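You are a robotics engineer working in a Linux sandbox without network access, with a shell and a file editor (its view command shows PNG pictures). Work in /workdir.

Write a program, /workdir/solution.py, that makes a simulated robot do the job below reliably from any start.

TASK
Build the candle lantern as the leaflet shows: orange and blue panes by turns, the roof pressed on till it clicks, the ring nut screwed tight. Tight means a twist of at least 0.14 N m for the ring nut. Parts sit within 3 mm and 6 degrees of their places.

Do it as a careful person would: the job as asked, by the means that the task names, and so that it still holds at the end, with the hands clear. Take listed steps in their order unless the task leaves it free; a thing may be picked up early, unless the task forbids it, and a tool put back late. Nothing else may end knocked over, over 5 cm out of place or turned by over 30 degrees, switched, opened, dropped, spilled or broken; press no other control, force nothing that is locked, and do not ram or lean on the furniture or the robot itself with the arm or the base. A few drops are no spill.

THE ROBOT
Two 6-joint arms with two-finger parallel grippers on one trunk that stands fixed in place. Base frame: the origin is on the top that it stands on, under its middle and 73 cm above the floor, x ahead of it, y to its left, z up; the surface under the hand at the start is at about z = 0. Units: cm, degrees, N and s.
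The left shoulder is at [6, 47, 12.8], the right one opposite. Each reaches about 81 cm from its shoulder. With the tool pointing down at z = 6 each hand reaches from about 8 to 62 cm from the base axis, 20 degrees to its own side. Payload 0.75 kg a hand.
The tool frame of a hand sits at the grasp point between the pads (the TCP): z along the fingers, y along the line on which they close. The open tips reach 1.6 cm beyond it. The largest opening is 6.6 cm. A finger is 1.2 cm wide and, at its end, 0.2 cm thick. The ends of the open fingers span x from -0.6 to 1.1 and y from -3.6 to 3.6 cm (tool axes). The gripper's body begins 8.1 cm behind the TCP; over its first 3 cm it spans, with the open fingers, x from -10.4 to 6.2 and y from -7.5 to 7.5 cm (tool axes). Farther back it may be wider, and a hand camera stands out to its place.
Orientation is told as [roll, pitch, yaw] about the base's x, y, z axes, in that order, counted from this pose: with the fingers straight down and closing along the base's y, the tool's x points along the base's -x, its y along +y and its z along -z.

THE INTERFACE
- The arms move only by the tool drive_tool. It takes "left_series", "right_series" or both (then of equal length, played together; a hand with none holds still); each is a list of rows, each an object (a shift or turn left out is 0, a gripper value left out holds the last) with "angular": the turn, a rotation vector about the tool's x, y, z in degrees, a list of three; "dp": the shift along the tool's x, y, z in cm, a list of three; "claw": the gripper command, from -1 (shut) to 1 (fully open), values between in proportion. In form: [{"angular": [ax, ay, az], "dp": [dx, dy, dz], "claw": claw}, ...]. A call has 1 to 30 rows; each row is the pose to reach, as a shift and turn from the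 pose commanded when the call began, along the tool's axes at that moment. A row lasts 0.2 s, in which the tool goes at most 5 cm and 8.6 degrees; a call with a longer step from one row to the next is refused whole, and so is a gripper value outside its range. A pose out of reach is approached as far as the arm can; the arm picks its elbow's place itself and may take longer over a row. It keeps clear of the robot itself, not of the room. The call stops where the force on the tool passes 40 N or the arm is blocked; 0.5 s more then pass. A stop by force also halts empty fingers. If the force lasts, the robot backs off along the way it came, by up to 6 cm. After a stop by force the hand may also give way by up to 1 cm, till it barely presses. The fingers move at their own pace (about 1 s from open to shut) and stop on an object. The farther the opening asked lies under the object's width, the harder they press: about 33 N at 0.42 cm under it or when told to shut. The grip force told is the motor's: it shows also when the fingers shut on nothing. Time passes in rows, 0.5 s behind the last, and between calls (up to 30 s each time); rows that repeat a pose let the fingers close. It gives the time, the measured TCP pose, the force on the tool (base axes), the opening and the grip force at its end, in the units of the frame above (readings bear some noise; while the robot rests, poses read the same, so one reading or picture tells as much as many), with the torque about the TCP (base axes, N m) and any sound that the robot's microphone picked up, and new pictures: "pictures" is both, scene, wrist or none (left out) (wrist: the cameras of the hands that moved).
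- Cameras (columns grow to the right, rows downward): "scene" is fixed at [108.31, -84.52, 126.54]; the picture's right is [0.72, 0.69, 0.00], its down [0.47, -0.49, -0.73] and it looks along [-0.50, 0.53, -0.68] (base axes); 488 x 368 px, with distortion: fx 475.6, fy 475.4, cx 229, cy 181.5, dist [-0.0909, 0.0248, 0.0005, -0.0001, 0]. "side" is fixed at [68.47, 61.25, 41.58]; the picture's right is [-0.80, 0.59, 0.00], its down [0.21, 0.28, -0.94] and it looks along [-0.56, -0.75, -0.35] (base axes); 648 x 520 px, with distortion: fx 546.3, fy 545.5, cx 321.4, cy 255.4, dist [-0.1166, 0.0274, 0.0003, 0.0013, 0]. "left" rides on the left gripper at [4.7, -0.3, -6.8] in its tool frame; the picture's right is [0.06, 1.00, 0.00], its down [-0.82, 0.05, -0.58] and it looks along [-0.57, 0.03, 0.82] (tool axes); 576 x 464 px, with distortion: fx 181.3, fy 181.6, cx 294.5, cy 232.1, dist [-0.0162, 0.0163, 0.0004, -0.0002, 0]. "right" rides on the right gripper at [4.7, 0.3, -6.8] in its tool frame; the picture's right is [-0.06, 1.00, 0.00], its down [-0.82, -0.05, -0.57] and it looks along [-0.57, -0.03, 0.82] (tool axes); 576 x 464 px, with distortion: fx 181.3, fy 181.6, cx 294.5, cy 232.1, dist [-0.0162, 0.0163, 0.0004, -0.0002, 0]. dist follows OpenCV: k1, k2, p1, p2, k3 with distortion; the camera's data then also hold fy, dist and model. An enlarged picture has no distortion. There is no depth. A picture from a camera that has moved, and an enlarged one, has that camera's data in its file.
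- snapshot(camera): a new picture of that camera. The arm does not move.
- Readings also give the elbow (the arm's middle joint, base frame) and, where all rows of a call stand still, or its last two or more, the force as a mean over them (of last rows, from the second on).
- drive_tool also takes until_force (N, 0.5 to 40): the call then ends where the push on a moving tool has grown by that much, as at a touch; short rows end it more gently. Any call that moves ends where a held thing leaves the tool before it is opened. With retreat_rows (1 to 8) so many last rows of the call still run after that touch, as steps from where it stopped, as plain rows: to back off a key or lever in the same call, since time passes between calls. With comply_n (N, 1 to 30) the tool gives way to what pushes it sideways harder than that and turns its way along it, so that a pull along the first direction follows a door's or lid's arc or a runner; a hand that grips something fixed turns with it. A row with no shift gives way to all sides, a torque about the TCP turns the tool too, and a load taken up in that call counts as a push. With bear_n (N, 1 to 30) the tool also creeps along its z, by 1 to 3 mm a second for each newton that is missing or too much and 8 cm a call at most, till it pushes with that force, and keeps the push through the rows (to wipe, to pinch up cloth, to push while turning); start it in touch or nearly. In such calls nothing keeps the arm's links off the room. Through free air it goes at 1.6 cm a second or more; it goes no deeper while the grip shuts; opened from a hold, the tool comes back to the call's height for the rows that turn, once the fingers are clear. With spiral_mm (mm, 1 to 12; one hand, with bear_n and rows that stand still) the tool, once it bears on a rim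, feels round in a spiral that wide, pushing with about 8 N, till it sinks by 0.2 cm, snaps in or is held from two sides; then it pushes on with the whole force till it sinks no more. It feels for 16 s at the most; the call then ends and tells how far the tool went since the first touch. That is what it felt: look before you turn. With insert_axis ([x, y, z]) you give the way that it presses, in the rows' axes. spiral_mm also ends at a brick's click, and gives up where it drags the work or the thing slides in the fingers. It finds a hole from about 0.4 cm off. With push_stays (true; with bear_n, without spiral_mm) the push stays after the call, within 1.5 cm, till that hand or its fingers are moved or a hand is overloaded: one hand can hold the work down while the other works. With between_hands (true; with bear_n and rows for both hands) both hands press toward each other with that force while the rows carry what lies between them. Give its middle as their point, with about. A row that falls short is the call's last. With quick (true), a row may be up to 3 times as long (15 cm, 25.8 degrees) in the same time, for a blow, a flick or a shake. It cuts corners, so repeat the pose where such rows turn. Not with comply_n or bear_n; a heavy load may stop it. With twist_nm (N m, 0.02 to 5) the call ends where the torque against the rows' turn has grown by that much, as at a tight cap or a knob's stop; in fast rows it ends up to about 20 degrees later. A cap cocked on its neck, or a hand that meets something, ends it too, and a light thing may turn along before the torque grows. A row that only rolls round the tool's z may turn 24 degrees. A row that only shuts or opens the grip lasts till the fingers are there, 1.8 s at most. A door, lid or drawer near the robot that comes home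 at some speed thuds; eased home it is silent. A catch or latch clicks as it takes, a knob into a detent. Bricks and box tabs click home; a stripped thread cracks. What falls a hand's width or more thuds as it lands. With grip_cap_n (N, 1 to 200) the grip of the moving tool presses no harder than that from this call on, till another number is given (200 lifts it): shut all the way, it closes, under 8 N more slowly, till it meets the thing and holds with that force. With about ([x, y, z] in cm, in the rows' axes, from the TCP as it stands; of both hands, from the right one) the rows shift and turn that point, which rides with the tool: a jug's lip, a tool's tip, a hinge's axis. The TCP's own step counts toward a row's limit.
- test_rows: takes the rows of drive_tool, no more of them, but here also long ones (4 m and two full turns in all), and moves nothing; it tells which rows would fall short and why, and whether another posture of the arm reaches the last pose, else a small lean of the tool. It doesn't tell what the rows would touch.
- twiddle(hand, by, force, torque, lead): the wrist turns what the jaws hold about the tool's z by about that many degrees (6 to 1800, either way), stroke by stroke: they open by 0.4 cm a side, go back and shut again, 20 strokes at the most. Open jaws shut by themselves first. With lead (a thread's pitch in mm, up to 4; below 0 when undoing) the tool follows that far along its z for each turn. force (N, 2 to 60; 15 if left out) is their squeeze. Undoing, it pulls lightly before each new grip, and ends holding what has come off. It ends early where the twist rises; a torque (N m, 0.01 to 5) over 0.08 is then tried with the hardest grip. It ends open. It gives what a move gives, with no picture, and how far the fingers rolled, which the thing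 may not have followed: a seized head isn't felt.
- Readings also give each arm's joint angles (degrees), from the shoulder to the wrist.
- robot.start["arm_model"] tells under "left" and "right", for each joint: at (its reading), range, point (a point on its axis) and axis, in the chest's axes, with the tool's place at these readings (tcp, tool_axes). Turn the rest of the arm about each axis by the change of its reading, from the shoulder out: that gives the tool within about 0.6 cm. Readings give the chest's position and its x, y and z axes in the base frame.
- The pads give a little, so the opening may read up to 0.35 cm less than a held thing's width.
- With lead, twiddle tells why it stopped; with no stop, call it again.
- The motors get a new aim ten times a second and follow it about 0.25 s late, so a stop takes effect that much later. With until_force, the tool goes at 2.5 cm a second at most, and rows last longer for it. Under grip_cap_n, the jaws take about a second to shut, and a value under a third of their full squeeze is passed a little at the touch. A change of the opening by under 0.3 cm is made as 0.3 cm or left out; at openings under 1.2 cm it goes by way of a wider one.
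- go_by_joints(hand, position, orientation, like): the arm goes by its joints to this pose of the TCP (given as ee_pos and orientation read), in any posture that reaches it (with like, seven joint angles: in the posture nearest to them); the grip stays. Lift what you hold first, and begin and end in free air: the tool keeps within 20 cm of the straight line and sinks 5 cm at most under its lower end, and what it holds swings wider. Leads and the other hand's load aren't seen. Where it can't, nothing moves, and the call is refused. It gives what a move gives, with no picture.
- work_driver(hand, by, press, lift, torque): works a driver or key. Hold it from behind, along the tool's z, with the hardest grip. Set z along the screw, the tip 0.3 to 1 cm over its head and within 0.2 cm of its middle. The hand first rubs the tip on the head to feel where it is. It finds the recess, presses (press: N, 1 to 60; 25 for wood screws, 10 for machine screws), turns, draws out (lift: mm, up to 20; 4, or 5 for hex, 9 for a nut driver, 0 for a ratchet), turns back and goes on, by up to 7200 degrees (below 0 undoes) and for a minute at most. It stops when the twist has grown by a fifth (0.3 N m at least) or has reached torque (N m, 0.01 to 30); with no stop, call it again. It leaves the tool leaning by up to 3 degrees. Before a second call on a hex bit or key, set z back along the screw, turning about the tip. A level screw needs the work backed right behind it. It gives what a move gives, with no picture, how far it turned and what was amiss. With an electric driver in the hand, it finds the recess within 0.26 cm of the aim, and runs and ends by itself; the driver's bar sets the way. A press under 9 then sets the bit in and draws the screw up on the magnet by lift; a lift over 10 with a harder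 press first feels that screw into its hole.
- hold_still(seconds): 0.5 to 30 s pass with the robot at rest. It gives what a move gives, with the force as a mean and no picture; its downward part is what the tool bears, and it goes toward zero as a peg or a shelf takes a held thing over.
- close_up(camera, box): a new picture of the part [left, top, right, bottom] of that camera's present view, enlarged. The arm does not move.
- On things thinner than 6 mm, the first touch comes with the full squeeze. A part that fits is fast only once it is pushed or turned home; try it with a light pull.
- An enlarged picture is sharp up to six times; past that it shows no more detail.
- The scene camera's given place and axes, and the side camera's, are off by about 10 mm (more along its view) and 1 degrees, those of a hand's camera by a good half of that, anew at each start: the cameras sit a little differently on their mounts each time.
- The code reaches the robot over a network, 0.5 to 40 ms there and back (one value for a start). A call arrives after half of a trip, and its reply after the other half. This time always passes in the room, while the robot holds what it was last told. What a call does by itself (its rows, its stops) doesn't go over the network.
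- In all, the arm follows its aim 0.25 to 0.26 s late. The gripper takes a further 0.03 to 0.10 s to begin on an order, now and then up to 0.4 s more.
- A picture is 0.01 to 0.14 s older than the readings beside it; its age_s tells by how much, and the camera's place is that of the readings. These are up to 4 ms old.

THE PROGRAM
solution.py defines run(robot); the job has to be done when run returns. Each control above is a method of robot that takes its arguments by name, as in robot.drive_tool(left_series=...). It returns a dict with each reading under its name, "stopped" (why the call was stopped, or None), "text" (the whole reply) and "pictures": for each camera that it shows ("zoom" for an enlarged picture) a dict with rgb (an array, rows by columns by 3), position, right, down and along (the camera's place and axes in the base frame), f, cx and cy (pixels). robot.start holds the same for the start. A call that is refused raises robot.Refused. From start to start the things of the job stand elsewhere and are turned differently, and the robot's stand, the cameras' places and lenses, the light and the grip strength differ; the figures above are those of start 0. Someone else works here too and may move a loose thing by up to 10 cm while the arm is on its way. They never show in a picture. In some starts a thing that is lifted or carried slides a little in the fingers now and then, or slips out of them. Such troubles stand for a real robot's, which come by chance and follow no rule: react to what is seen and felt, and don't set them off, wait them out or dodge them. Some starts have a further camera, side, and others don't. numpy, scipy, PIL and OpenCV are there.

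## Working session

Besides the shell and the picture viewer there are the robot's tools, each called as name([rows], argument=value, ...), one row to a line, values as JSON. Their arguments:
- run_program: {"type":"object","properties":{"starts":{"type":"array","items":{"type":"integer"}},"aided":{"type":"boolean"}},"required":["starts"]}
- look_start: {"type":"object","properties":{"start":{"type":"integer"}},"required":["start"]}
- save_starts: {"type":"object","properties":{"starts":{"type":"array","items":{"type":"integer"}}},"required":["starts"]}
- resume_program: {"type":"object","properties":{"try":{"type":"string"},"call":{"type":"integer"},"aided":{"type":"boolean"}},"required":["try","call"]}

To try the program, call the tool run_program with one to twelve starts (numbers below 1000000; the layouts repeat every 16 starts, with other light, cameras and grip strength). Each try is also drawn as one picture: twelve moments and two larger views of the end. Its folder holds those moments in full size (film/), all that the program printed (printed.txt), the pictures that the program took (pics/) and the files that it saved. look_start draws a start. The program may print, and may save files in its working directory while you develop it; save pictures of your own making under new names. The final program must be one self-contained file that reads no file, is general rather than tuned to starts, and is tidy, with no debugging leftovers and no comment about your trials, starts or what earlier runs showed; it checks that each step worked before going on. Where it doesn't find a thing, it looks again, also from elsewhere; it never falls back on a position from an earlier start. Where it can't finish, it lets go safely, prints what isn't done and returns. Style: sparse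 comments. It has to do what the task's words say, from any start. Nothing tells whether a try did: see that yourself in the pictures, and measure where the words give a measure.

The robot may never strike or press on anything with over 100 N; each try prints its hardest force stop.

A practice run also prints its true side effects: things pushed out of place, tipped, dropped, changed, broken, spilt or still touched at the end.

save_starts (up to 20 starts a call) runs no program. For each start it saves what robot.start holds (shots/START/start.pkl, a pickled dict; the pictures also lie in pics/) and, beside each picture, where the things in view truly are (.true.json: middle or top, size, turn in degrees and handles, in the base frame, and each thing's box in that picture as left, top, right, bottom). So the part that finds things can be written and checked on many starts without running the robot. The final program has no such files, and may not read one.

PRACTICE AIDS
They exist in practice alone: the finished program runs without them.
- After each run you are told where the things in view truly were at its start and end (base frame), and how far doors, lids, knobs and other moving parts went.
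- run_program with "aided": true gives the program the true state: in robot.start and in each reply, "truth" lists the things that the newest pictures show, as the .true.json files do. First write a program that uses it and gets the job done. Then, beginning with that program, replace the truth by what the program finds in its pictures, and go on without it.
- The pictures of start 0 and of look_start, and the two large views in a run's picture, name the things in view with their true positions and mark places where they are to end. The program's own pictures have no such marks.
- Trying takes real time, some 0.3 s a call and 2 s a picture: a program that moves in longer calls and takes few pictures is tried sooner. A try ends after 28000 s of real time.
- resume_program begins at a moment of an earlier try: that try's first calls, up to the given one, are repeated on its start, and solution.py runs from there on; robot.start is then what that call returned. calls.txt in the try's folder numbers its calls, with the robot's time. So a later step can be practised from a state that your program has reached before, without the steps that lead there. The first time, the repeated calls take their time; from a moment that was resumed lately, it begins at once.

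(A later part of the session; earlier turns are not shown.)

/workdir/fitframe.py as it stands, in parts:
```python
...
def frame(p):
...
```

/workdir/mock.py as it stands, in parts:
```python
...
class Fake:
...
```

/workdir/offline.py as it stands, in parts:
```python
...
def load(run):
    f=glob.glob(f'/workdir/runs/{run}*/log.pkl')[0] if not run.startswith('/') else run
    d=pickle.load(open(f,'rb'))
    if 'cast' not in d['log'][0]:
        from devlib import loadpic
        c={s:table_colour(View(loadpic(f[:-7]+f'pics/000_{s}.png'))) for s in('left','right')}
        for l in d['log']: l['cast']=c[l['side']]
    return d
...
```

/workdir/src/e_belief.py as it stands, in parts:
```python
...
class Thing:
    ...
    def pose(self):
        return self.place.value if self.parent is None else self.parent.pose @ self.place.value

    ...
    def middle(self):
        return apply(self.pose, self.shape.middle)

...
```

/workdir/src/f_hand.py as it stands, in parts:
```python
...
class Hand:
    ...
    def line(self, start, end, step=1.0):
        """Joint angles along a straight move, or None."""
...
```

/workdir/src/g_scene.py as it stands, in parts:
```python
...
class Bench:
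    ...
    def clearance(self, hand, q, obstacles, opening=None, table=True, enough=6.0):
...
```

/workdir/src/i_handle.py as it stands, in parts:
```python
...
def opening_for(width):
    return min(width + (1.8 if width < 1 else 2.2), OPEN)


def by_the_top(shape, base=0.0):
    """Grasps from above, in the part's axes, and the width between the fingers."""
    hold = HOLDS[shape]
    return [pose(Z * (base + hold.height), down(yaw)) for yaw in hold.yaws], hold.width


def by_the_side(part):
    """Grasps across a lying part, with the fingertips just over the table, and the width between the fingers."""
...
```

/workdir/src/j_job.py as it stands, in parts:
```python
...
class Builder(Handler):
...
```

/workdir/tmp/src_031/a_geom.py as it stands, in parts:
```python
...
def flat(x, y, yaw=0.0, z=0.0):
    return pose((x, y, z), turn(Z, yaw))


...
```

```bash
cd /workdir && cat src/h_search.py src/e_belief.py
```

```text
# ---------------------------------------------------------------- finding things, and calibrating on the frame

WORK_AREA = np.array([(-13, -52), (43, 52)])
LOOKOUTS = [(22, -4), (20, -28), (5, -16), (4, 18), (22, 24), (24, 6), (0, -30), (32, -16), (2, 32), (32, 16), (12, 0)]


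def in_work_area(point, margin=0.0):
    return ((point[:2] > WORK_AREA[0] + margin) & (point[:2] < WORK_AREA[1] - margin)).all()


class Searcher(Bench):
    def room(self, thing, points):
        """How far these points of a thing are from all else that stands on the table."""
        solids = [(t.shape, t.pose) for t in self.things if t.found and thing not in (t, t.parent)]
        return min(solid.distance(apply(inv(T), points)).min() for solid, T in solids + FIXED)

    def blobs(self, view, thing):
        """Places on the table where the picture has an unexplained patch of the thing's colour and about its size."""
        eye = view.hand.eye(view.q)[0]
        patches = view.colour(thing.colour) > 0.5
        if thing.colour == 'brass':
            patches &= view.colour('orange') < 0.5
        known = FIXED + [(t.shape, t.pose) for t in self.things if t.found and t.parent is not thing]
        for solid, T in known + view.hand.body(view.q, view.opening)[:1]:
            patches &= cv2.dilate(solid.mask(view, inv(eye) @ T), np.ones((5, 5))) == 0
        patches = cv2.morphologyEx(patches.astype(np.uint8), cv2.MORPH_CLOSE, np.ones((3, 3)))
        _, _, stats, centres = cv2.connectedComponentsWithStats(patches)
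        places, rest = [], thing.rests[0]
        for area, centre in zip(stats[1:, cv2.CC_STAT_AREA], centres[1:]):
            ray = eye[:3, :3] @ view.rays(centre)
            spot = eye[:3, 3] + ray * (apply(rest, thing.shape.middle)[2] - eye[2, 3]) / min(ray[2], -1e-3)
            if area >= 12 and ray[2] < -0.55 * norm(ray) and in_work_area(spot):
                sizes = [thing.shape.mask(view, inv(eye) @ flat(*spot[:2], yaw) @ rest).sum() for yaw in (0, 60, 120)]
                ratio = area / max(np.mean(sizes), 1)
                if 0.17 < ratio < 3:
                    places.append((abs(np.log(ratio)), spot))
        return [spot for _, spot in sorted(places, key=lambda place: place[0])[:3]]

    def recognise(self, view, thing, spot):
        """Try the ways in which the thing can rest near a spot. Gives the best as (worth, pose)."""
        eye, shape = view.hand.eye(view.q)[0], thing.shape
        image, guesses = view.colour(thing.colour), []
        reach = view.f * (1 + 0.5 * shape.radius) / norm(spot - eye[:3, 3])

        def grounded(rest, point):
            middle, ray = apply(rest, shape.middle), point - eye[:3, 3]
            return pose((eye[:3, 3] + ray * (middle[2] - eye[2, 3]) / ray[2] - middle)) @ rest

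        for rest in thing.rests:
            T, gain = overlap_shift(view, shape, inv(eye) @ grounded(rest, spot), image, reach)
            guesses.append((gain + 1e9 * (len(thing.rests) > 1 and rest[2, 2] > 0.8 and shape in (CANDLE, HOLDER)),
                            grounded(rest, apply(eye @ T, shape.middle))))
        guesses = [T for _, T in sorted(guesses, key=lambda guess: -guess[0])[:4]]
        if shape is CANDLE:
            guesses.append(grounded(pose(Z * 2.5), spot) @ pose(-Z * 2.5))
        best = 0.0, None
        for T in guesses:
            thing.put(None, T, ROUGH)
            fit, surprise, _ = self.match(thing, view)
            T = grounded(T, apply(eye @ fit.pose, shape.middle))
            if surprise < 5 and fit.count > 25 and self.room(thing, apply(T, [shape.middle])) > 0:
                whole = view.inside(view.project(apply(fit.pose, shape.skin))).mean()
                unscreened = fit.count / max(len(shape.contour(view, fit.pose)[0]), 1)
                worth = fit.share * whole * min(1.0, unscreened / 0.55) * min(1.0, self.filled(view, thing, fit.pose) / 0.6)
                best = max(best, (worth, T, fit.pose), key=lambda b: b[0])
        thing.found = False
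        if best[1] is None:
            return best
        worth, T, seen = best
        flattest = X if T[2, 2] > 0.8 else Z
        yaw = heading((eye @ seen)[:3, :3] @ flattest) - heading(T[:3, :3] @ flattest)
        about = pose(apply(T, shape.middle))
        return worth, about @ spin(Z, yaw) @ inv(about) @ T

    def filled(self, view, thing, T):
        """How much of the thing's outline has its colour. Of a standing candle only the top is sure to be white."""
        shape = CANDLE_END if thing.shape is CANDLE and thing.upright else thing.shape
        pixels = np.argwhere(shape.mask(view, T))[::7, ::-1]
        if len(pixels):
            pixels = pixels[~self.screens(view, thing)(view.rays(pixels) * apply(T, shape.middle)[2], T)]
        return view.colour(thing.colour)[pixels[:, 1], pixels[:, 0]].mean() if len(pixels) else 0.0

    def racked(self, pane):
        """The missing panes that were last in the same rack, and a stand-in for what shows of them."""
        group = [p for p in self.panes[pane.colour] if p.slot is not None and not p.found]
        thing = self.stand_in
        thing.name, thing.colour = pane.name + 's', pane.colour
        thing.shape = thing.bulk = Solid([np.maximum(apply(p.slot, PANE.points), (-9, -9, RACK_TOP)) for p in group])
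        thing.rests = standing(heading(self.racks[pane.colour].pose[:3, 0]) + np.arange(-90, 90, 10))
        return group, thing

    def look_over(self, spot, size, spent=(), ignore=None, across=(0, 0, 0)):
        """Take a hand to where it looks down on all that lies this near a spot. Gives that hand, or None."""
        points = np.vstack([spot, spot + size * STAR[[0, 1, 3, 4]], spot + size / 2 * STAR[:5]])
        screens = [(t.bulk, t.pose) for t in self.things if t.found and ignore not in (t, t.parent or t)]
        for hand in sorted(self.hands, key=lambda h: (h.held is not None, -h.sign * spot[1])):
            options = [self.vantage(hand, spot, *self.random.uniform((17 + size, 0, 45), (28 + size, 360, 80))) for _ in range(80)]
            options = [(self.in_sight(hand, q, points, screens) - abs(q[3]) / 300 - norm(q - hand.q) / 2000
                        - abs((hand.eye(q)[0][:3, 3] - spot) @ across) / 8
                        - sum(np.exp(-norm(q - old) / 40) for old in spent), q) for q in options if q is not None]
            obstacles = self.obstacles(hand, [hand.other])
            for _, q in sorted(options, key=lambda option: -option[0]):
                if self.clearance(hand, q, obstacles) > 3.5:
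                    if norm(hand.other.pose[:2, 3] - spot[:2]) < 25 or self.clearance(hand, q, hand.other.body()) < 4:
                        self.park(hand.other)
                    if hand.held is None and hand.opening < OPEN - 0.3:
                        hand.grip(OPEN)
                    self.go(hand, q)
                    return hand
        return None

    def examine(self, thing, spot):
        """Look closely at a spot till the thing is made out there beyond doubt, or alike from two sides."""
        last, spent, size = None, [], 1.3 * thing.shape.radius + 1.5
        for _ in range(3):
            hand = self.look_over(spot, thing.shape.radius, spent)
            if hand is None:
                break
            view = hand.look(spot + size * STAR)
            worth, T = self.recognise(view, thing, spot)
            if worth < 0.5:
                break
            spot = apply(T, thing.shape.middle)
            if worth > 0.9 or worth > 0.7 and last is not None and norm(spot - last) < 0.3 * thing.shape.radius:
                thing.put(None, T, ROUGH)
                thing.found = self.observe(thing, view)
                if thing.found:
                    break
            last = spot if worth > 0.7 else None
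            spent.append(hand.q)
        return thing.found

    def find(self, *wanted, near=()):
        """Look from one place after another till the things are found."""
        spots, views = iter([*near, *LOOKOUTS, *LOOKOUTS]), []
        for thing in wanted:
            if thing.found:
                continue
            group, sought = self.racked(thing) if thing.slot is not None else ([], thing)
            fresh, tried = list(views), []
            while not sought.found:
                if not fresh:
                    spot = next(spots, None)
                    if spot is None:
                        raise Lost(f'the {thing.name} is not to be found')
                    hand = self.look_over(np.r_[spot[:2], 3.0], 9.0)
                    fresh = [hand.look()] if hand else []
                    views += fresh
                    continue
                for lead in self.blobs(fresh.pop(), sought):
                    if sum(norm(lead - old) < 3 for old in tried) < 1 + (len(views) > len(LOOKOUTS)):
                        tried.append(lead)
                        if self.examine(sought, lead):
                            break
            for pane in group:
                pane.put(None, sought.pose @ pane.slot, NUDGED)
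                self.racks[pane.colour].put(None, sought.pose, NUDGED)
            self.stand_in.found = False

    def find_again(self, thing):
        """Search for a thing that is not where it was thought to be, beginning there."""
        spot, yaw, thing.found = thing.middle, heading(thing.pose[:3, 0]), False
        if thing.slot is not None:
            for lost in [self.racks[thing.colour]] + [p for p in self.panes[thing.colour] if p.slot is not None]:
                lost.found = False
        self.find(thing, near=[spot] + [spot + 8 * toward(angle) for angle in (0, 120, 240)])
        if thing is self.frame:
            thing.put(None, thing.pose @ spin(Z, 60 * round((yaw - heading(thing.pose[:3, 0])) / 60)), NUDGED)

    def locate(self, thing):
        """Make sure of where a thing is, searching for it if it has gone."""
        hand = thing.found and self.look_over(thing.middle, thing.shape.radius, ignore=thing)
        if not (hand and self.sight(hand, thing, NUDGED, ROUGH)):
            self.find_again(thing)

    def find_wick(self):
        """The ends of a lying candle differ only by the wick, a dark streak. Put the pose's top at that end."""
        candle, spent, streaks = self.candle, [], np.zeros(2)
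        ends = np.eye(4), pose(Z * 5.6, turn(X, 180))
        for _ in range(3):
            hand = self.look_over(candle.middle, 5.0, spent, candle, across=candle.pose[:3, 2])
            view = hand and self.look_at(hand, candle, margin=1.5)
            if not (view and self.observe(candle, view, NUDGED, ROUGH)):
                raise Missing(candle)
            streaks += [view.streak(apply(inv(hand.eye()[0]) @ candle.pose @ end, WICK)) for end in ends]
            spent.append(hand.q)
        candle.put(None, candle.pose @ ends[streaks.argmax()], NUDGED)

    def calibrate(self, count=7):
        """Look at the frame from many sides to learn the joints' offsets and the cameras' mounts."""
        frame, views, places = self.frame, [], []
        for hand in self.hands[::-1]:
            self.park(hand.other)
            good = misses = 0
            for _ in range(3 * count):
                self.go(hand, self.most_telling(hand))
                view = self.look_at(hand, frame, margin=1.5 if good else 4)
                if self.observe(frame, view):
                    views.append((view, len(places)))
                    good, misses = good + 1, 0
                elif misses:
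                    places.append(frame.pose)
                    self.find_again(frame)
                    misses = 0
                else:
                    misses = 1
                if good == count:
                    break
            else:
                raise Trouble(f'the {hand.side} camera does not make out the frame')
        places.append(frame.pose)
        postures = [hand.q for hand in self.hands]
        for hand in self.hands:
            hand.forget_calibration()
        for k, place in enumerate(places):
            frame.put(None, flat(*place[:2, 3], heading(place[:3, 0])), ROUGH)
            for view in (view for view, at in views if at == k):
                view.hand.stand(view.q)
                self.observe(frame, view)
        for hand, q in zip(self.hands, postures):
            hand.stand(q)

    def most_telling(self, hand):
        corners, obstacles, options = apply(self.frame.pose, FRAME_BULK.points), self.obstacles(hand), []
        for _ in range(300):
            q = self.vantage(hand, self.frame.middle, self.random.uniform(20, 34), self.random.uniform(0, 360),
                             self.random.uniform(35, 75), self.random.uniform(-1, 1, 3) * [15, 15, 35])
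            if q is not None and abs(q[3]) < 45 and hand.first.inside(hand.pixels(corners, q), 25).all():
                spread = self.belief.predict(hand.eye(q), self.frame.linearised())[1]
                gain = np.linalg.slogdet(spread + np.diag(WOBBLE ** 2))[1]
                options.append((gain - 0.004 * norm(q - hand.q), q))
        for _, q in sorted(options, key=lambda option: -option[0]):
            if self.clearance(hand, q, obstacles) > 3.5:
                return q
        raise Trouble(f'the {hand.side} camera cannot get near the frame')


# ---------------------------------------------------------------- what is known, and how well

class Unknown:
    """Six estimated numbers: a pose, or the offsets of an arm's joints."""

    def __init__(self, belief, value, spread):
        self.belief, self.value = belief, value
        self.span = slice(6 * len(belief.unknowns), 6 * len(belief.unknowns) + 6)
        belief.unknowns.append(self)
        belief.covariance = np.pad(belief.covariance, (0, 6))
        self.loosen(spread)

    def shift(self, step):
        self.value = self.value + step if self.value.ndim == 1 else self.value @ screw(step)

    def loosen(self, spread, axes=np.eye(3), keep=1.0):
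        """Add doubt along and about `axes` (columns, in its own axes); `keep` scales what was there."""
        covariance, both = self.belief.covariance, np.kron(np.eye(2), axes)
        covariance[self.span] *= keep
        covariance[:, self.span] *= keep
        covariance[self.span, self.span] += both @ np.diag(np.square(spread)) @ both.T

    def jacobian(self, twists):
        J = np.zeros((6, len(self.belief.covariance)))
        J[:, self.span] = twists
        return J


class Belief:
    """A Kalman filter over the arms' calibration and the poses of the things."""

    def __init__(self):
        self.unknowns, self.covariance = [], np.zeros((0, 0))

    def predict(self, eye, thing):
        """A thing's pose in a camera's axes, its covariance and its Jacobian. Both come as (pose, Jacobian)."""
        H = adjoint(inv(thing[0])) @ (thing[1] - eye[1])
        return inv(eye[0]) @ thing[0], H @ self.covariance @ H.T, H

    def update(self, H, spread, shift, information):
        gain = self.covariance @ H.T
        step = gain @ np.linalg.solve(spread, shift)
        self.covariance -= gain @ np.linalg.solve(np.eye(6) + information @ spread, information) @ gain.T
        self.covariance = (self.covariance + self.covariance.T) / 2
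        for unknown in self.unknowns:
            unknown.shift(step[unknown.span])


class Thing:
    """A part or a rack. Its pose is kept relative to its parent: the table (None), a hand or another thing."""

    def __init__(self, belief, kind):
        self.name, self.colour, self.shape, self.bulk, self.rests = kind
        self.place, self.parent, self.found = Unknown(belief, np.eye(4), np.zeros(6)), None, False
        self.slot = self.seat = None

    @property
    def pose(self):
        return self.place.value if self.parent is None else self.parent.pose @ self.place.value

    @property
    def middle(self):
        return apply(self.pose, self.shape.middle)

    @property
    def upright(self):
        return self.pose[2, 2] > 0.8

    def linearised(self):
        T = self.pose
        J = self.place.jacobian(adjoint(T))
        return T, J if self.parent is None else J + self.parent.linearised()[1]

    def put(self, parent, T, spread):
        self.parent, self.place.value, self.found = parent, T, True
        self.doubt(spread, keep=0.0)

    def doubt(self, spread, keep=1.0):
        """The spread is given in the parent's axes. Panes lean, fallen ones widely, and the nut rocks and rolls."""
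        self.place.loosen(spread, self.place.value[:3, :3].T, keep)
        if any(spread) and self.shape is PANE:
            fallen = self.parent is None and not self.upright and not keep
            self.place.loosen((0.4, 0.8, 0.4, 7, 7, 7) if fallen else (0, 0, 0, 0.7, 0.4, 0))
        if any(spread) and self.shape is NUT:
            self.place.loosen((0, 0.12, 0, 2, 0, 2 * spread[5] if self.parent is None else 0))
```

```bash
cd /workdir && cat tmp/v.py && cat tmp/ls.py && ls runs/034_start117 && cat dev.py
```

```text
import sys; sys.path.insert(0,'/workdir')
from offline import *
d=load(sys.argv[1]); L=d['log']
ims=[]
for i in map(int,sys.argv[3:]):
    im=draw(L[i],1,fits=sys.argv[2]=='f') if sys.argv[2]!='n' else view(L[i]).rgb[...,::-1].copy()
    cv2.putText(im,f"v{i} {L[i]['side']}",(3,14),0,.5,(0,255,255)); ims.append(im)
mont(ims,'tmp/m.png',3 if len(ims)>4 else 2,576,464)
import sys; sys.path.insert(0,'/workdir')
from offline import *
d=load(sys.argv[1]); L=d['log']; a=int(sys.argv[2]) if len(sys.argv)>2 else 0; z=int(sys.argv[3]) if len(sys.argv)>3 else 9999
for i,l in enumerate(L):
    if a<=i<=z: print(i,l['side'][0],'call',l['call'],'f%.0f'%l['pic']['f'],' '.join('%d:%.2f/%.0f'%(f[0],f[2],f[3]) for f in l.get('fits',[])))
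calls.txt
film
film.png
log.pkl
pics
printed.txt
solution.py
# dev harness: loads src/*, adds truth helpers and logging
import glob,pickle,time,sys,traceback
for _f in sorted(glob.glob('/workdir/src/[a-z]_*.py')): exec(compile(open(_f).read(),_f,'exec'))
np.set_printoptions(suppress=True,linewidth=200,precision=2)
NAMES={'frame':'lantern frame','candle holder':'candle holder','candle':'short candle','roof':'lantern roof','ring nut':'ring nut','orange pane':'orange pane','blue pane':'blue pane','rack':'pane holder'}
def truth_pose(t):
    n=t['name']; x,y,z=t['centre']; z0=t['foot_top_z'][0]
    if n in('lantern frame','lantern roof'): return flat(x,y,t['yaw']+90,z0)
    if n=='ring nut':
        d=toward(t['yaw']-90); return pose(np.array([x,y,1.35])-2.45*d,np.c_[np.cross(Z,d),Z,d])
    if n=='pane holder': return flat(x,y,t['yaw']+90,0)
    return flat(x,y,t['yaw'],z0)
def all_truth(reply,acc=None):
    return reply.get('truth') or []
def seed(b,truth,spread=(.2,.2,.03,.2,.2,2)):
    for th in b.things:
        c=[t for t in truth if t['name']==NAMES[th.name]]
        if 'pane' in th.name and th.name!='rack':
            c.sort(key=lambda t:t['centre'][1]); k=b.panes[th.colour].index(th); c=c[k:k+1]
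        if th.name=='rack': c=[t for t in c if (t['centre'][1]<0)==(th is b.racks['orange'])]
        if c and not th.found: th.put(None,truth_pose(c[0]),spread)
    return [t.name for t in b.things if not t.found]
def layout_truth(robot):
    # true places of everything at the start, from the saved layouts
    tr=robot.start['truth']; fr=[t for t in tr if t['name']=='lantern frame'][0]
    for n in range(16):
        out=[]
        import json
        for f in glob.glob(f'/workdir/shots/{n}/pics/*.true.json'):
            t=json.load(open(f)); t=t.get('things',t) if isinstance(t,dict) else t
            for x in t:
                if not any(o['name']==x['name'] and o['centre']==x['centre'] for o in out): out.append(x)
        if any(o['name']==fr['name'] and norm(np.subtract(o['centre'],fr['centre']))<.15 for o in out): return out
    return tr
class Tap:
    """Wraps robot: keeps the last truth and counts pictures."""
    def __init__(s,robot): s.r=robot; s.start=robot.start; s.Refused=robot.Refused; s.truth=robot.start.get('truth'); s.calls=0; s.last=robot.start
    def __getattr__(s,name):
        def f(**kw):
            r=getattr(s.r,name)(**kw); s.calls+=1; s.last=r
            if r.get('truth'): s.truth=r['truth']
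            return r
        return f
LOG=[]
def INDEX(b,t): return 14 if t.shape is LANTERN else 13 if t is b.stand_in else [b.frame,b.roof,b.holder,b.nut,b.candle,*b.panes['orange'],b.racks['orange'],*b.panes['blue'],b.racks['blue']].index(t)
_view=Hand.view
def _logview(self,picture):
    v=_view(self,picture); b=Hand.bench
    v.index=len(LOG)
    LOG.append(dict(side=self.side,pic={k:(cv2.imencode('.png',np.asarray(x))[1] if k=='rgb' else x) for k,x in picture.items()},q=self.q,opening=self.opening,eye=self.eye()[0],tool=self.pose,
        things={INDEX(b,t):t.pose for t in b.things if t.found},truth=getattr(self.robot,'truth',None),other=(self.other.q,self.other.opening),cast=self.cast,call=self.robot.calls))
    return v
Hand.view=_logview
_match=Bench.match
VERB=[1]
def _logmatch(self,thing,view):
    t=time.process_time(); r=_match(self,thing,view); fit,sur,up=r
    LOG[view.index].setdefault('fits',[]).append((INDEX(self,thing),fit.pose,float(fit.share),float(sur)))
    if VERB[0]==1 or VERB[0]==2 and (fit.share<.8 or sur>3.5 or thing.name in('roof','ring nut')): print('  v%d %s %s share %.2f n %d surprise %.1f shift %s %.2fs'%(view.index,view.hand.side[0],thing.name,fit.share,fit.count,sur,up[2],time.process_time()-t))
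    return r
Bench.match=_logmatch
_binit=Bench.__init__
def _init(self,robot):
    Hand.bench=self; _binit(self,robot)
Bench.__init__=_init
def dump(b):
    pickle.dump(dict(log=LOG,cal={h.side:(h.offsets.value,h.mount.value,h.lens) for h in b.hands}),open('log.pkl','wb'))
ARM=[]
_send=Hand.send
def _logsend(self,commands,**kw):
    try: return _send(self,commands,**kw)
    finally: ARM.append((self.side,self.aim.copy(),self.q.copy(),self.force,self.torque,self.held is not None,self.robot.calls,self.robot.last.get('text','')[:0]))
Hand.send=_logsend
def dump(b):
    pickle.dump(dict(log=LOG,arm=ARM,cal={h.side:(h.offsets.value,h.mount.value,h.lens,h.base.value) for h in b.hands}),open('log.pkl','wb'))
def sound(robot):
    return [l for l in robot.last.get('text','').split('\n') if any(w in l.lower() for w in('sound','click','thud','crack','heard'))]
def rel(b,part): return unscrew(inv(b.frame.pose)@part.pose)
def true_rel(b,robot,name):
    fr=[t for t in robot.truth if t['name']=='lantern frame']
    return [(np.round(np.subtract(t['centre'],fr[0]['centre'])[:2],1).tolist(),t['foot_top_z'],t['tilt']) for t in robot.truth if t['name']==name and fr and norm(np.subtract(t['centre'],fr[0]['centre'])[:2])<8]
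import copyreg
def save_state(b,name):
    hs=[(h,h.robot) for h in b.hands]
    for h,_ in hs: h.robot=None
    shapes={id(v):k for k,v in globals().items() if isinstance(v,Solid)}
    class P(pickle.Pickler):
        def persistent_id(s,o): return shapes.get(id(o))
    P(open(name,'wb')).dump(b)
    for h,r in hs: h.robot=r
    print('STATE',name,'call',hs[0][1].calls)
def load_state(robot,name):
    class U(pickle.Unpickler):
        def persistent_load(s,k): return globals()[k]
    b=U(open(name,'rb')).load(); Hand.bench=b
    for h in b.hands: h.robot=robot
    return b
def errors(b,truth):
    out=[]
    for th in b.things:
        c=[t for t in truth if t['name']==NAMES[th.name]]
        if not th.found: out.append(th.name+' MISSING'); continue
        if not c: continue
        t=min(c,key=lambda t:norm(np.subtract(t['centre'],th.middle))); T=truth_pose(t); e=norm(apply(T,th.shape.middle)-th.middle)
        per={'frame':60,'roof':60,'ring nut':360}.get(th.name,180); ax=2 if th.name=='ring nut' else 0
        a=0 if 'candle' in th.name else wrap(heading(T[:3,ax])-heading(th.pose[:3,ax]),per)
        if e>.45 or abs(a)>4 or abs(T[2,2]-th.pose[2,2])>.3: out.append('%s %.1f %.0f%s'%(th.name,e,a,'' if th.upright else ' lying'))
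    return out
def trace(b,robot,upto=None):
    """Prints one line a step, and troubles with the truth."""
    _p=b.persist; t0=time.time()
    def persist(step,*a):
        try: return _p(step,*a)
        finally:
            part=(b.panes[a[0]][a[1]] if isinstance(a[0],str) else a[0]) if a else {'fit_roof':b.roof,'fit_nut':b.nut}.get(step.__name__)
            NOTE.append('%s c%d v%d'%(part.name.replace(' pane','')[-6:] if part else step.__name__,robot.calls,len(LOG)))
            if step.__name__=='take_stock' and robot.truth: NOTE.append(str(errors(b,layout_truth(robot))))
    b.persist=persist
    _r=b.recover
    def recover(trouble):
        print('   at c%d v%d'%(robot.calls,len(LOG)),[(h.side[0],h.pose[:3,3].round(1).tolist(),h.opening,h.held and h.held.name) for h in b.hands if h.claw<1]); _r(trouble)
    b.recover=recover
NOTE=[]
def main(robot):
    robot=Tap(robot); b=Builder(robot); VERB[0]=0; trace(b,robot)
    try: b.build()
    except Exception: traceback.print_exc(file=sys.stdout,limit=-3)
    print(' | '.join(NOTE),'cpu %.0f'%time.process_time()); dump(b)
STAT=[]
def _true(b,part):
    tr=b.left.robot.truth or []; fr=[t for t in tr if t['name']=='lantern frame']; c=[t for t in tr if t['name']==NAMES[part.name]]
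    if not fr or not c: return None
    t=min(c,key=lambda t:norm(np.subtract(t['centre'],part.middle)))
    return np.r_[np.subtract(t['centre'],fr[0]['centre'])[:2],t['foot_top_z'][0],t['tilt'],t['yaw'],fr[0]['yaw'],fr[0]['tilt']]
_measure=Handler.measure
def _logmeasure(b,hand,*d):
    part=hand.held; before=b.off(part); r=_measure(b,hand,*d)
    STAT.append(dict(ev='measure',name=part.name,ok=r,before=before,off=b.off(part),true=_true(b,part) if hasattr(hand.robot,'truth') else None,P=part.pose,F=b.frame.pose,seat=part.seat,v=len(LOG),call=hand.robot.calls,side=hand.side,held=part.place.value,dipped=bool(STAT and STAT[-1]['ev']=='dip'))); return r
Handler.measure=_logmeasure
_dip=Hand.dip
def _logdip(h,*a,**k):
    _dip(h,*a,**k); STAT.append(dict(ev='dip',name=h.held.name,off=Hand.bench.off(h.held)))
Hand.dip=_logdip
_shut=Handler.shut
def _logshut(b,hand,thing,width):
    try: _shut(b,hand,thing,width)
    finally: STAT.append(dict(ev='shut',name=thing.name,width=width,opening=hand.opening,call=hand.robot.calls))
Handler.shut=_logshut
_seen=Builder.seen_off
def _logseen(b,part,doubt):
    r=_seen(b,part,doubt); STAT.append(dict(ev='seen',name=part.name,off=r,heard=' '.join(b.sounds))); return r
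Builder.seen_off=_logseen
def dump(b):
    pickle.dump(dict(log=LOG,arm=ARM,stat=STAT,cal={h.side:(h.offsets.value,h.mount.value,h.lens,h.base.value) for h in b.hands}),open('log.pkl','wb'))

SOUNDS=[]
_call=Hand.call
def _logcall(h,*a,**k):
    n=len(h.sounds)
    try: _call(h,*a,**k)
    finally:
        for s in h.sounds[n:]: NOTE.append('<%s c%d>'%(s[7:],h.robot.calls))
Hand.call=_logcall
```

View /workdir/runs/034_start117/film.png

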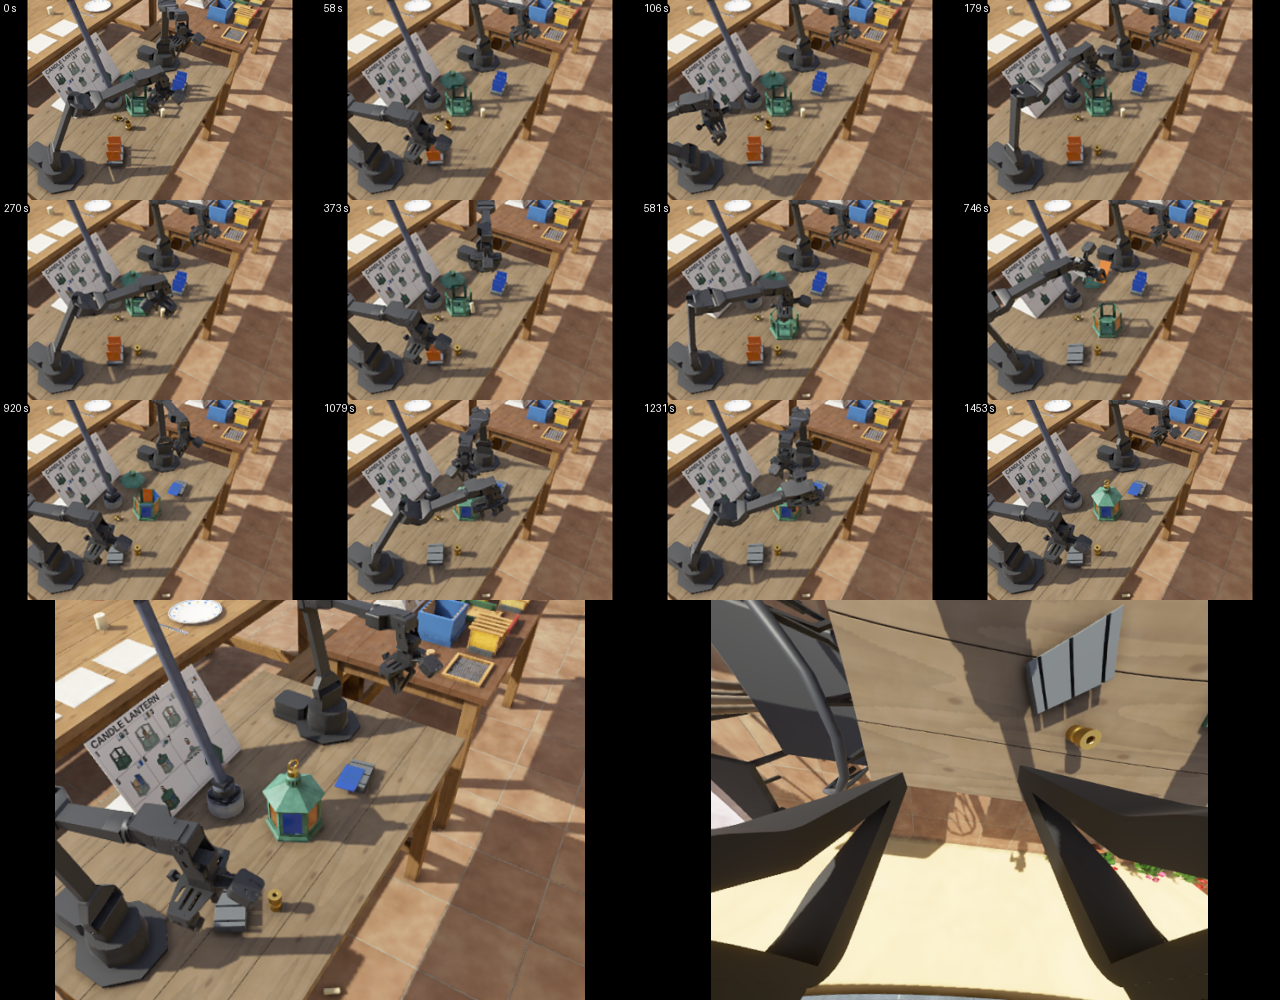

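```bash
cd /workdir && cat src/d_shapes.py && cat tmp/why.py && cat mock.py && python3 tmp/ls.py 034_start121 95 104
```

```text
# ---------------------------------------------------------------- shapes (origin under the middle, z up)

def box(xs, ys, zs):
    return [(x, y, z) for x in xs for y in ys for z in zs]


def lathe(*profile, sides=24):
    return [toward(360 * k / sides) * r + Z * z for r, z in profile for k in range(sides)]


def hexagon(*profile):
    return [toward(30 + 60 * k) * a / np.cos(np.pi / 6) + Z * z for a, z in profile for k in range(6)]


def around(pieces):
    return [apply(spin(Z, 60 * k), piece) for k in range(6) for piece in pieces]


def corner_strip(section, sign):
    return [(a, sign * s, z) for a, z in section for s in (2.51, a * np.tan(np.pi / 6))]


def ring(radius, tube, height, segments=16):
    def section(k):
        out = turn(Y, 360 * k / segments) @ X
        return [Z * height + out * (radius + tube * c) + Y * tube * s for c, s, _ in map(toward, range(0, 360, 45))]
    return [section(k) + section(k + 1) for k in range(segments)]


FLOOR, FRAME_TOP, RAIL_TOP, SLOT_APOTHEM = 1.4, 11.5, 11.2, 5.72
PEG_TOP, CUP_FLOOR, HOLDER_TOP, CANDLE_TOP, PANE_HEIGHT = 2.9, 3.4, 5.2, 5.48, 10.0
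PANE_PITCH, RACK_FLOOR, RACK_TOP = 4.0, 0.6, 2.6
ROOF_SEAT, CHIMNEY_TOP, STUD_TOP, RING_MIDDLE = 10.7, 7.37, 8.4, 3.22

STILE = (6.12, FLOOR), (5.92, FLOOR), (5.92, RAIL_TOP), (6.04, FRAME_TOP), (6.12, FRAME_TOP)
LIP = (5.32, FLOOR), (5.53, FLOOR), (5.53, RAIL_TOP), (5.39, FRAME_TOP), (5.32, FRAME_TOP)
FRAME = Solid([hexagon((6.93, 0), (6.93, 0.7), (6.38, FLOOR))] + around(
    [corner_strip(section, sign) for section in (STILE, LIP) for sign in (1, -1)]
    + [box((5.92, 6.12), (-2.51, 2.51), zs) for zs in ((FLOOR, 2.3), (10.4, RAIL_TOP))]
    + [np.add(lathe((0.23, FLOOR), (0.23, 11.1), (0.09, 11.4), sides=8), (SLOT_APOTHEM, 3.3, 0))]))
HOLDER = Solid([lathe((1.59, 0), (1.59, 1.85), (1.18, 2.25)), lathe((1.18, 2.25), (1.18, 3.05)),
                lathe((1.18, 3.05), (1.44, 3.4), (1.44, HOLDER_TOP))])
CANDLE = Solid([lathe((1.1, 0), (1.1, CANDLE_TOP), (0.15, 5.8))])
CANDLE_END = Solid([lathe((1.1, CANDLE_TOP - 0.1), (1.1, CANDLE_TOP))])
WICK = np.outer((6.18, 6.27, 6.36), Z)
PANE = Solid([box((-2.95, 2.95), (-0.15, 0.15), (0, PANE_HEIGHT))])
RACK = Solid([box((-3.6, 3.6), (-5.4, 5.4), (0, RACK_TOP))])
ROOF = Solid([hexagon((6.6, 0), (6.6, 0.7)), hexagon((7.07, 0.7), (7.07, 0.92), (1.6, 4.6)),
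              lathe((1.88, 4.0), (1.88, 6.97), (1.5, CHIMNEY_TOP))])
NUT = Solid([lathe((1.34, 0), (1.34, 1.4), (0.55, 1.87), sides=16)] + ring(1.41, 0.245, RING_MIDDLE))

FRAME_BULK = Solid([hexagon((6.93, 0), (6.93, FLOOR))] + around([box((5.5, 6.12), (-3.3, 3.3), (0, FRAME_TOP))]))
ROOF_BULK = Solid([hexagon((7.05, 0), (7.05, 1.2), (1.6, 4.6)), lathe((1.9, 4), (1.9, STUD_TOP), sides=8)])
HOLDER_BULK = Solid([lathe((1.65, 0), (1.55, HOLDER_TOP), sides=8)])
CANDLE_BULK = Solid([lathe((1.15, 0), (1.15, 6.3), sides=8)])
NUT_BULK = Solid([lathe((1.4, 0), (1.4, 1.9), sides=8), box((-1.7, 1.7), (-0.25, 0.25), (1.9, 4.9))])
LANTERN, LANTERN_BULK = (Solid(frame.pieces + [piece + Z * ROOF_SEAT for piece in roof.pieces])
                         for frame, roof in ((FRAME, ROOF), (FRAME_BULK, ROOF_BULK)))

Kind = namedtuple('Kind', 'name colour shape bulk rests')


def standing(yaws, z=0.0):
    return [flat(0, 0, yaw, z) for yaw in yaws]


def lying(shape, *attitudes):
    """Poses on the table, turned all round, for each (pitch from upright, roll about the shape's own axis)."""
    turned = [spin(Y, pitch) @ spin(Z, 90 + roll) @ pose(-shape.middle) for pitch, roll in attitudes]
    return [flat(0, 0, yaw, -apply(T, shape.points)[:, 2].min()) @ T for T in turned for yaw in range(0, 360, 20)]


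KINDS = [Kind('frame', 'green', FRAME, FRAME_BULK, standing(range(0, 60, 10))),
         Kind('roof', 'green', ROOF, ROOF_BULK, standing(range(0, 60, 10))),
         Kind('candle holder', 'brass', HOLDER, HOLDER_BULK, standing([0]) + lying(HOLDER, (90, 0))),
         Kind('ring nut', 'brass', NUT, NUT_BULK,
              lying(NUT, (90, 0), (90, -40), (90, 40), (109, 0)) + standing(range(0, 180, 30))),
         Kind('candle', 'wax', CANDLE, CANDLE_BULK, standing([0]) + lying(CANDLE, (90, 0)))]
PANE_RESTS = standing(range(0, 180, 12), RACK_FLOOR) + lying(PANE, (90, 0), (105, 0), (90, 27), (90, 90))

ARM_FOOT = [lathe((10.5, 0), (10.5, 2), sides=8), lathe((7.5, 0), (7, 9), (4.5, 16), sides=8)]
FIXTURES = Solid([lathe((5.0, 0), (5.0, 5.5), sides=12), lathe((4.0, 0), (3.5, 11), sides=12),
                  lathe((2.3, 10), sides=8) + list(np.add(lathe((2.6, 60), sides=8), (-9, 0, 0)))]
                 + [np.add(piece, (6, y, 0)) for piece in ARM_FOOT for y in (47, -47)])
LEAFLET = Solid([box((-35, -12), (-23, 23), (0,)) + box((-35, -22), (-23, 23), (27,))])
FIXED = [(FIXTURES, np.eye(4)), (LEAFLET, np.eye(4))]

PALM = Solid([box((-3, 3), (-7.5, 7.5), (-11.3, -8.1)), box((3, 6.2), (-2, 2), (-11.3, -5.6)),
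              box((-10.4, -3), (-3, 3), (-15.5, -9)), box((-3.2, 3.2), (-3.2, 3.2), (-22, -11.3))])
LINK = Solid([box((-FOREARM, 1), (-2.6, 2.6), (-2.6, 2.6))])


@lru_cache(maxsize=256)
def fingers(opening):
    """Both fingers in the tool's axes."""
    section = box((-0.3, 0.75), (0, 0.25), (1.6,)) + box((-2.0, 2.2), (0, 3.7), (-5.4,))
    pieces = [section, box((-2.0, 2.2), (0, 4.0), (-8.1, -5.4))]
    return Solid([np.add(piece, (0, opening / 2, 0)) * (1, sign, 1) for piece in pieces for sign in (1, -1)])
import sys; sys.path.insert(0,'/workdir')
from mock import *
import mock
_b=Handler.bring; seen=[]
def bring(b,hand,points,anyway=False):
    try: return _b(b,hand,points,anyway)
    except Trouble as t:
        if not seen: seen.append(1); print(hand.side,[(t.name[:8],t.middle.round(0).tolist()) for t in b.things if t.parent is None],np.round(apply(b.frame.pose,points),0).tolist(),b.ndrag)
        raise
Handler.bring=bring
_d=Handler.drag; Handler.ndrag=0
def drag(b,s): b.ndrag+=1; return _d(b,s)
Handler.drag=drag
for n in map(int,sys.argv[2:]): seen.clear(); trial(n%16,sys.argv[1],n)
# planning-only mock: ideal perception, play-operator arm. usage: mock.py mode layouts...
import sys,json,types; sys.path.insert(0,'/workdir')
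import dev
from dev import *
def layout(n):
    out=[]
    for f in glob.glob(f'/workdir/shots/{n}/pics/*.true.json'):
        t=json.load(open(f)); t=t.get('things',t) if isinstance(t,dict) else t
        for x in t:
            if not any(o['name']==x['name'] and o['centre']==x['centre'] for o in out): out.append(x)
    return out
class Fake:
    class Refused(Exception): pass
    def __init__(s,n): s.start=pickle.load(open(f'/workdir/shots/{n}/start.pkl','rb')); s.calls=0; s.rows=0
def fsend(h,commands,**kw):
    h.robot.calls+=1; h.robot.rows+=len(commands)
    for c in commands:
        lo=2*h.q-h.command_for(h.q,1)-h.q+c; hi=2*h.q-h.command_for(h.q,-1)-h.q+c
        h.q=np.clip(h.q,lo,hi); h.aim=np.asarray(c,float)
def fgrip(h,opening):
    h.claw=float(np.clip(opening/3.3-1,-1,1)); h.opening=opening or h.width; h.robot.calls+=2
def fpress(h,done,limit):
    h.force=np.array([0,0,25.]); h.sounds.append('snap' if Hand.bench.roof.parent is Hand.bench.frame else '')
    for _ in range(8):
        if done() or not (h.held and h.held.seat is not None): break
        h.q=h.joints_for(pose(-Z*.25)@h.pose,5); h.aim=h.q
    r=done(); h.force=np.zeros(3); return r
def fwind(h,roll):
    h.turned=getattr(h,'turned',0)+roll-h.q[5]; h.q=np.r_[h.q[:5],roll]; h.aim=h.q; h.torque=np.array([0,0,1.]); return h.turned>2400
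Hand.send,Hand.grip,Hand.press,Hand.wind=fsend,fgrip,fpress,fwind
Hand.synchronise=lambda h: None
def flook(h,points=None): h.robot.looks=getattr(h.robot,'looks',0)+1; return types.SimpleNamespace(hand=h)
Hand.look=flook
Bench.observe=lambda *a: True
Builder.is_there=lambda b,v,part,points,c: points is not OVER_PANE
Builder.survey=lambda b: None
Searcher.find_wick=lambda b: None
_drag=Handler.drag
def ldrag(b,shift):
    r=_drag(b,shift)
    if r: b.note.append('drag(%.0f,%.0f)'%tuple(b.frame.pose[:2,3]))
    return r
Handler.drag=ldrag
_seize=Handler.seize
def lseize(b,hand,part,g,w):
    _seize(b,hand,part,g,w); t=angle_between(hand.pose[:3,2],-Z)
    if 'pane' not in part.name or t>5: b.note.append(part.name.split()[-1][:4]+':'+hand.side[0]+('~%.0f'%t if t>5 else ''))
Handler.seize=lseize
_post=Handler.post_watcher
def lpost(b,hand,part,T,path,again=False):
    w0=hand.other.eye()[0][:3,3]-T[:3,3]; _post(b,hand,part,T,path,again); w1=hand.other.eye()[0][:3,3]-T[:3,3]
    if again: b.note.append('sep%.0f/d%.0f'%(abs(wrap(heading(w1)-heading(w0),360)),norm(w1)))
Handler.post_watcher=lpost
def trial(n,mode,rs):
    r=Fake(n); b=Builder(r); b.note=[]; miss=seed(b,layout(n)); rng=np.random.default_rng(rs)
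    for c in b.panes:
        for p in b.panes[c]: p.slot=None
    for t in b.things:
        if not t.found: t.put(None,flat(10,-12 if t.colour=='brass' else 12)@t.rests[0],NUDGED)
    def scatter(t,rest):
        for _ in range(500):
            T=flat(*(t.middle[:2]+rng.uniform(0,10)*toward(rng.uniform(0,360))[:2]),rng.uniform(0,360))@rest
            pts=apply(T,t.bulk.skin)
            if all(s.distance(apply(inv(S),pts)).min()>1.5 for s,S in [(FIXTURES,np.eye(4)),(LEAFLET,np.eye(4))]+[(o.bulk,o.pose) for o in b.things if o is not t]) and pts[:,0].max()<40: t.put(None,T,NUDGED); return
    if 'm' in mode:
        for t in (b.frame,b.roof,b.holder,b.candle): scatter(t,np.eye(4))
        scatter(b.nut,b.nut.rests[0])
    if 'l' in mode:
        for t in (b.holder,b.candle,b.panes['orange'][2],b.panes['blue'][2]): scatter(t,t.rests[-1] if t.shape is not PANE else lying(PANE,[(90,0),(90,90)][n%2])[0])
    t=time.process_time(); b.build()
    print(n,miss or '','calls',r.calls,'looks',r.looks,'cpu %.0f'%(time.process_time()-t),' '.join(b.note),flush=True)
if __name__=='__main__':
    for n in map(int,sys.argv[2:]): trial(n%16,sys.argv[1],n)
95 l call 441 f538 0:0.91/0
96 l call 443 f181 
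97 l call 445 f181 
98 l call 447 f181 
99 l call 449 f181 
100 r call 456 f181 
101 l call 458 f596 9:0.00/0 9:0.08/1 9:0.00/0 9:0.00/0
102 r call 460 f181 
103 r call 462 f181 
104 l call 464 f181 
```

```bash
cd /workdir && python3 tmp/v.py 034_start121 f 37 39 96 97 98 99
```

```text
(no output)
```

View /workdir/tmp/m.png

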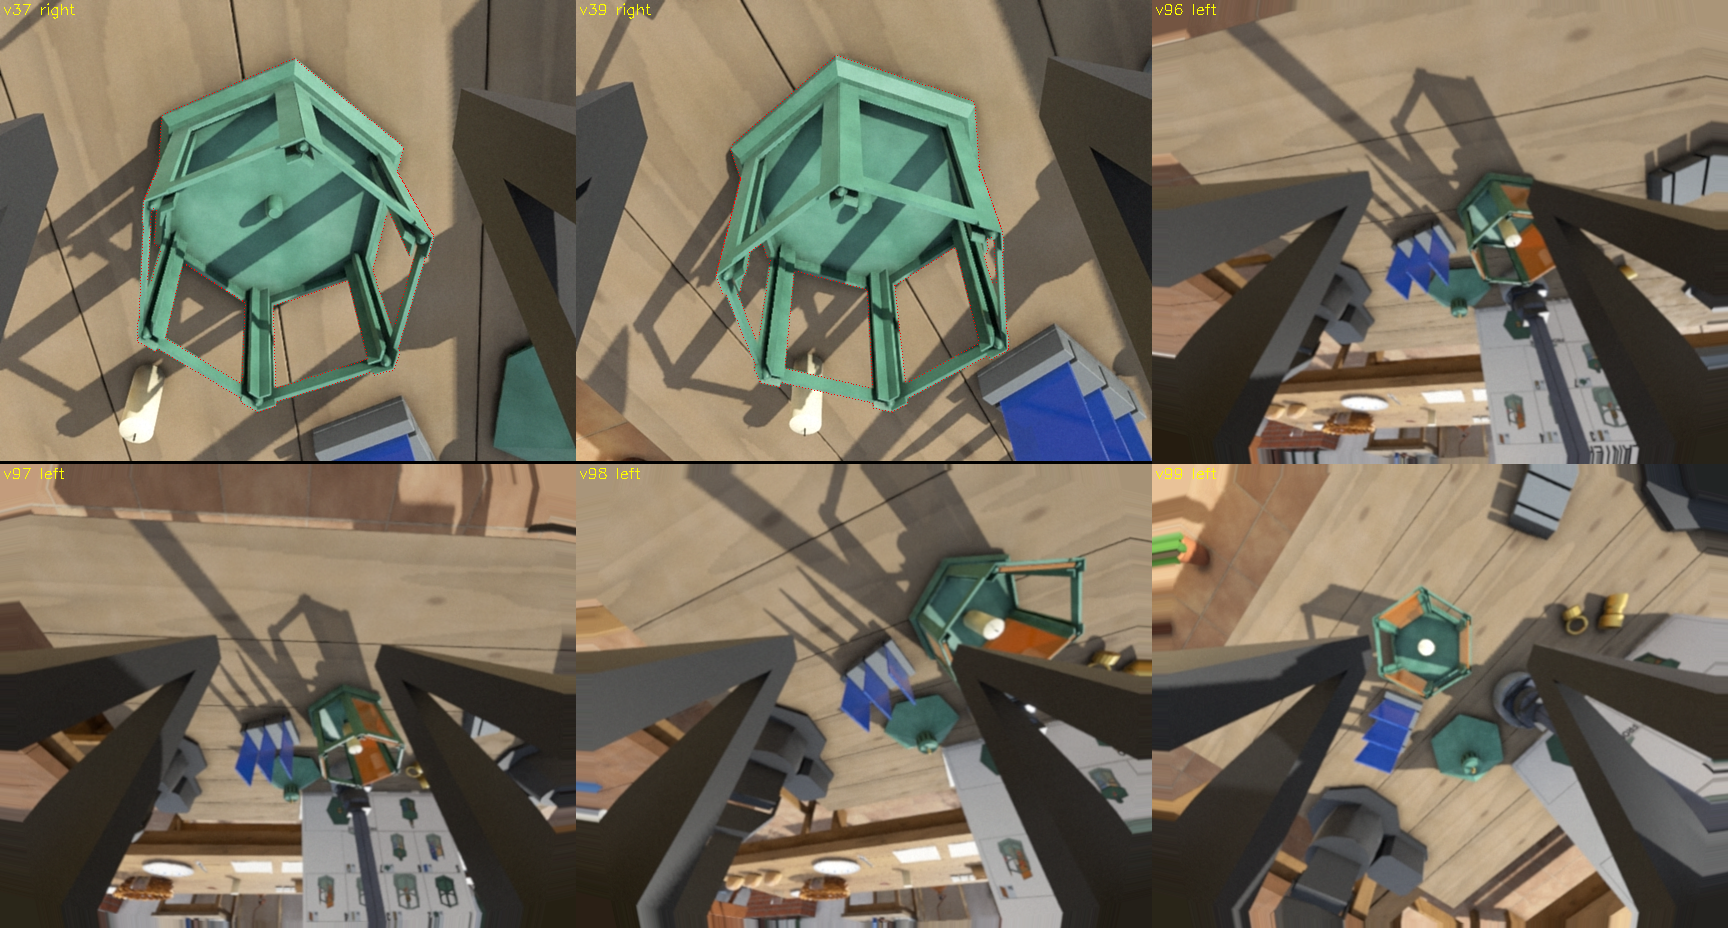

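```bash
cd /workdir && cat > tmp/cramp.py <<'E'
import sys; sys.path.insert(0,'/workdir')
from mock import *
import mock
CASES=[('034_start121',2,40),('034_start118',3,160),('034_start118',None,108),('034_start119',3,222)]
def state(run,view):
    L=pickle.load(open(f'/workdir/runs/{run}/log.pkl','rb'))['log'][view]
    r=Fake(int(run.split('start')[1])%16); b=Builder(r); b.note=[]
    order=[b.frame,b.roof,b.holder,b.nut,b.candle,*b.panes['orange'],b.racks['orange'],*b.panes['blue'],b.racks['blue']]
    for t in order: t.slot=None
    for k,T in L['things'].items():
        if k==14: b.frame.shape,b.frame.bulk=LANTERN,LANTERN_BULK; b.things.remove(b.roof); k=0
        if k<13: order[k].put(None,T,NUDGED)
    for t in b.things:
        if t is not b.frame and t.found and norm((t.middle-b.frame.middle)[:2])<6.2: t.put(b.frame,inv(b.frame.pose)@t.pose,SEATED)
        if not t.found: t.put(None,flat(70,0),NUDGED)
    for h in b.hands: h.q=h.aim=h.rest
    return b,order
if __name__=='__main__':
  for run,k,view in CASES:
    b,order=state(run,view)
    part=order[k] if k else [p for p in b.panes['orange'] if p.parent is None][0]
    print(run,part.name,part.middle.round(1),'axis',part.pose[:3,2].round(2))
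    grasps,width=by_the_top(part.shape) if part.upright else by_the_side(part)
    for hand in b.hands:
        out=[]
        for g in grasps:
            T=part.pose@g; path=hand.line(T@pose(-Z*6.5),T)
            if path is None: out.append('-'); continue
            obs=[(s,S,n) for (s,S),n in zip(FIXED,('fix','leaf'))]+[(t.bulk,t.pose,t.name[:4]) for t in b.things if t is not part]
            g_=[(min(b.clearance(hand,q,[(s,S)],opening_for(width),table=False) for q in path[::-2]),n) for s,S,n in obs]
            out.append('%s%.1f'%min(g_)[::-1])
        print('  ',hand.side,' '.join(out))
E
python3 tmp/cramp.py; python3 tmp/v.py 034_start118 f 158 160 162 108; cp tmp/m.png tmp/m2.png; python3 tmp/v.py 034_start121 f 38 40 42 44
```

```text
034_start121 candle holder [ -0.8 -21.8   1.6] axis [ 0.57 -0.82 -0.  ]
   left - - - - - - - - - - - - - fix-2.0 - - - - - - - - - - - - fix-2.1 - - -
   right ring-0.0 ring0.1 - ring-0.2 ring-0.2 - ring0.0 ring0.1 - - ring-0.0 - ring-0.1 ring-0.2 - ring-0.0 ring-0.0 ring0.0 ring0.0 ring0.0 ring0.1 ring-0.2 ring0.1 ring-0.2 ring-0.1 leaf-1.3 ring-0.2 - - ring-0.0
034_start118 ring nut [17.5 13.8  1. ] axis [ 0.95  0.27 -0.14]
   left rack-0.8 rack-0.9 fram-0.3 rack-0.9 rack-1.1 fram-0.7 rack-0.4 rack-0.6 rack-0.1 rack-1.2 rack-1.3 fram-0.7 rack-0.4 rack-0.4 rack0.0 rack-0.8 rack-0.5 rack-0.9 rack-0.6 rack-0.5 rack-0.6 rack-0.9 fram-0.8 rack-1.1 rack-0.8 fix-1.0 rack-0.7 rack-1.1 fram-0.6 rack-1.3
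   right - - fram-0.3 - - - - - rack-0.1 - - - rack-0.4 - rack0.0 - rack-0.5 - rack-0.6 rack-0.5 - - - - rack-0.8 fix-1.0 - - - -
034_start118 orange pane [ 15.6 -36.9   0.3] axis [-0.7   0.72  0.01]
   left - - - - - - - - - -
   right fix-0.3 fix-0.3 fix0.2 fix-0.3 fix0.3 fix-0.4 fix0.1 fix-0.3 fix0.2 fix-0.2
034_start119 ring nut [ 3.  -6.   2.4] axis [-0.01  0.02  1.  ]
   left fix-2.1 fix-2.1
   right fix-2.1 fix-2.1
```

```bash
cd /workdir && python3 -c "
import cv2,numpy as np
a=cv2.imread('tmp/m2.png');b=cv2.imread('tmp/m.png');cv2.imwrite('tmp/m3.png',cv2.resize(np.hstack([a,b]),None,fx=.7,fy=.7))"
```

```text
(no output)
```

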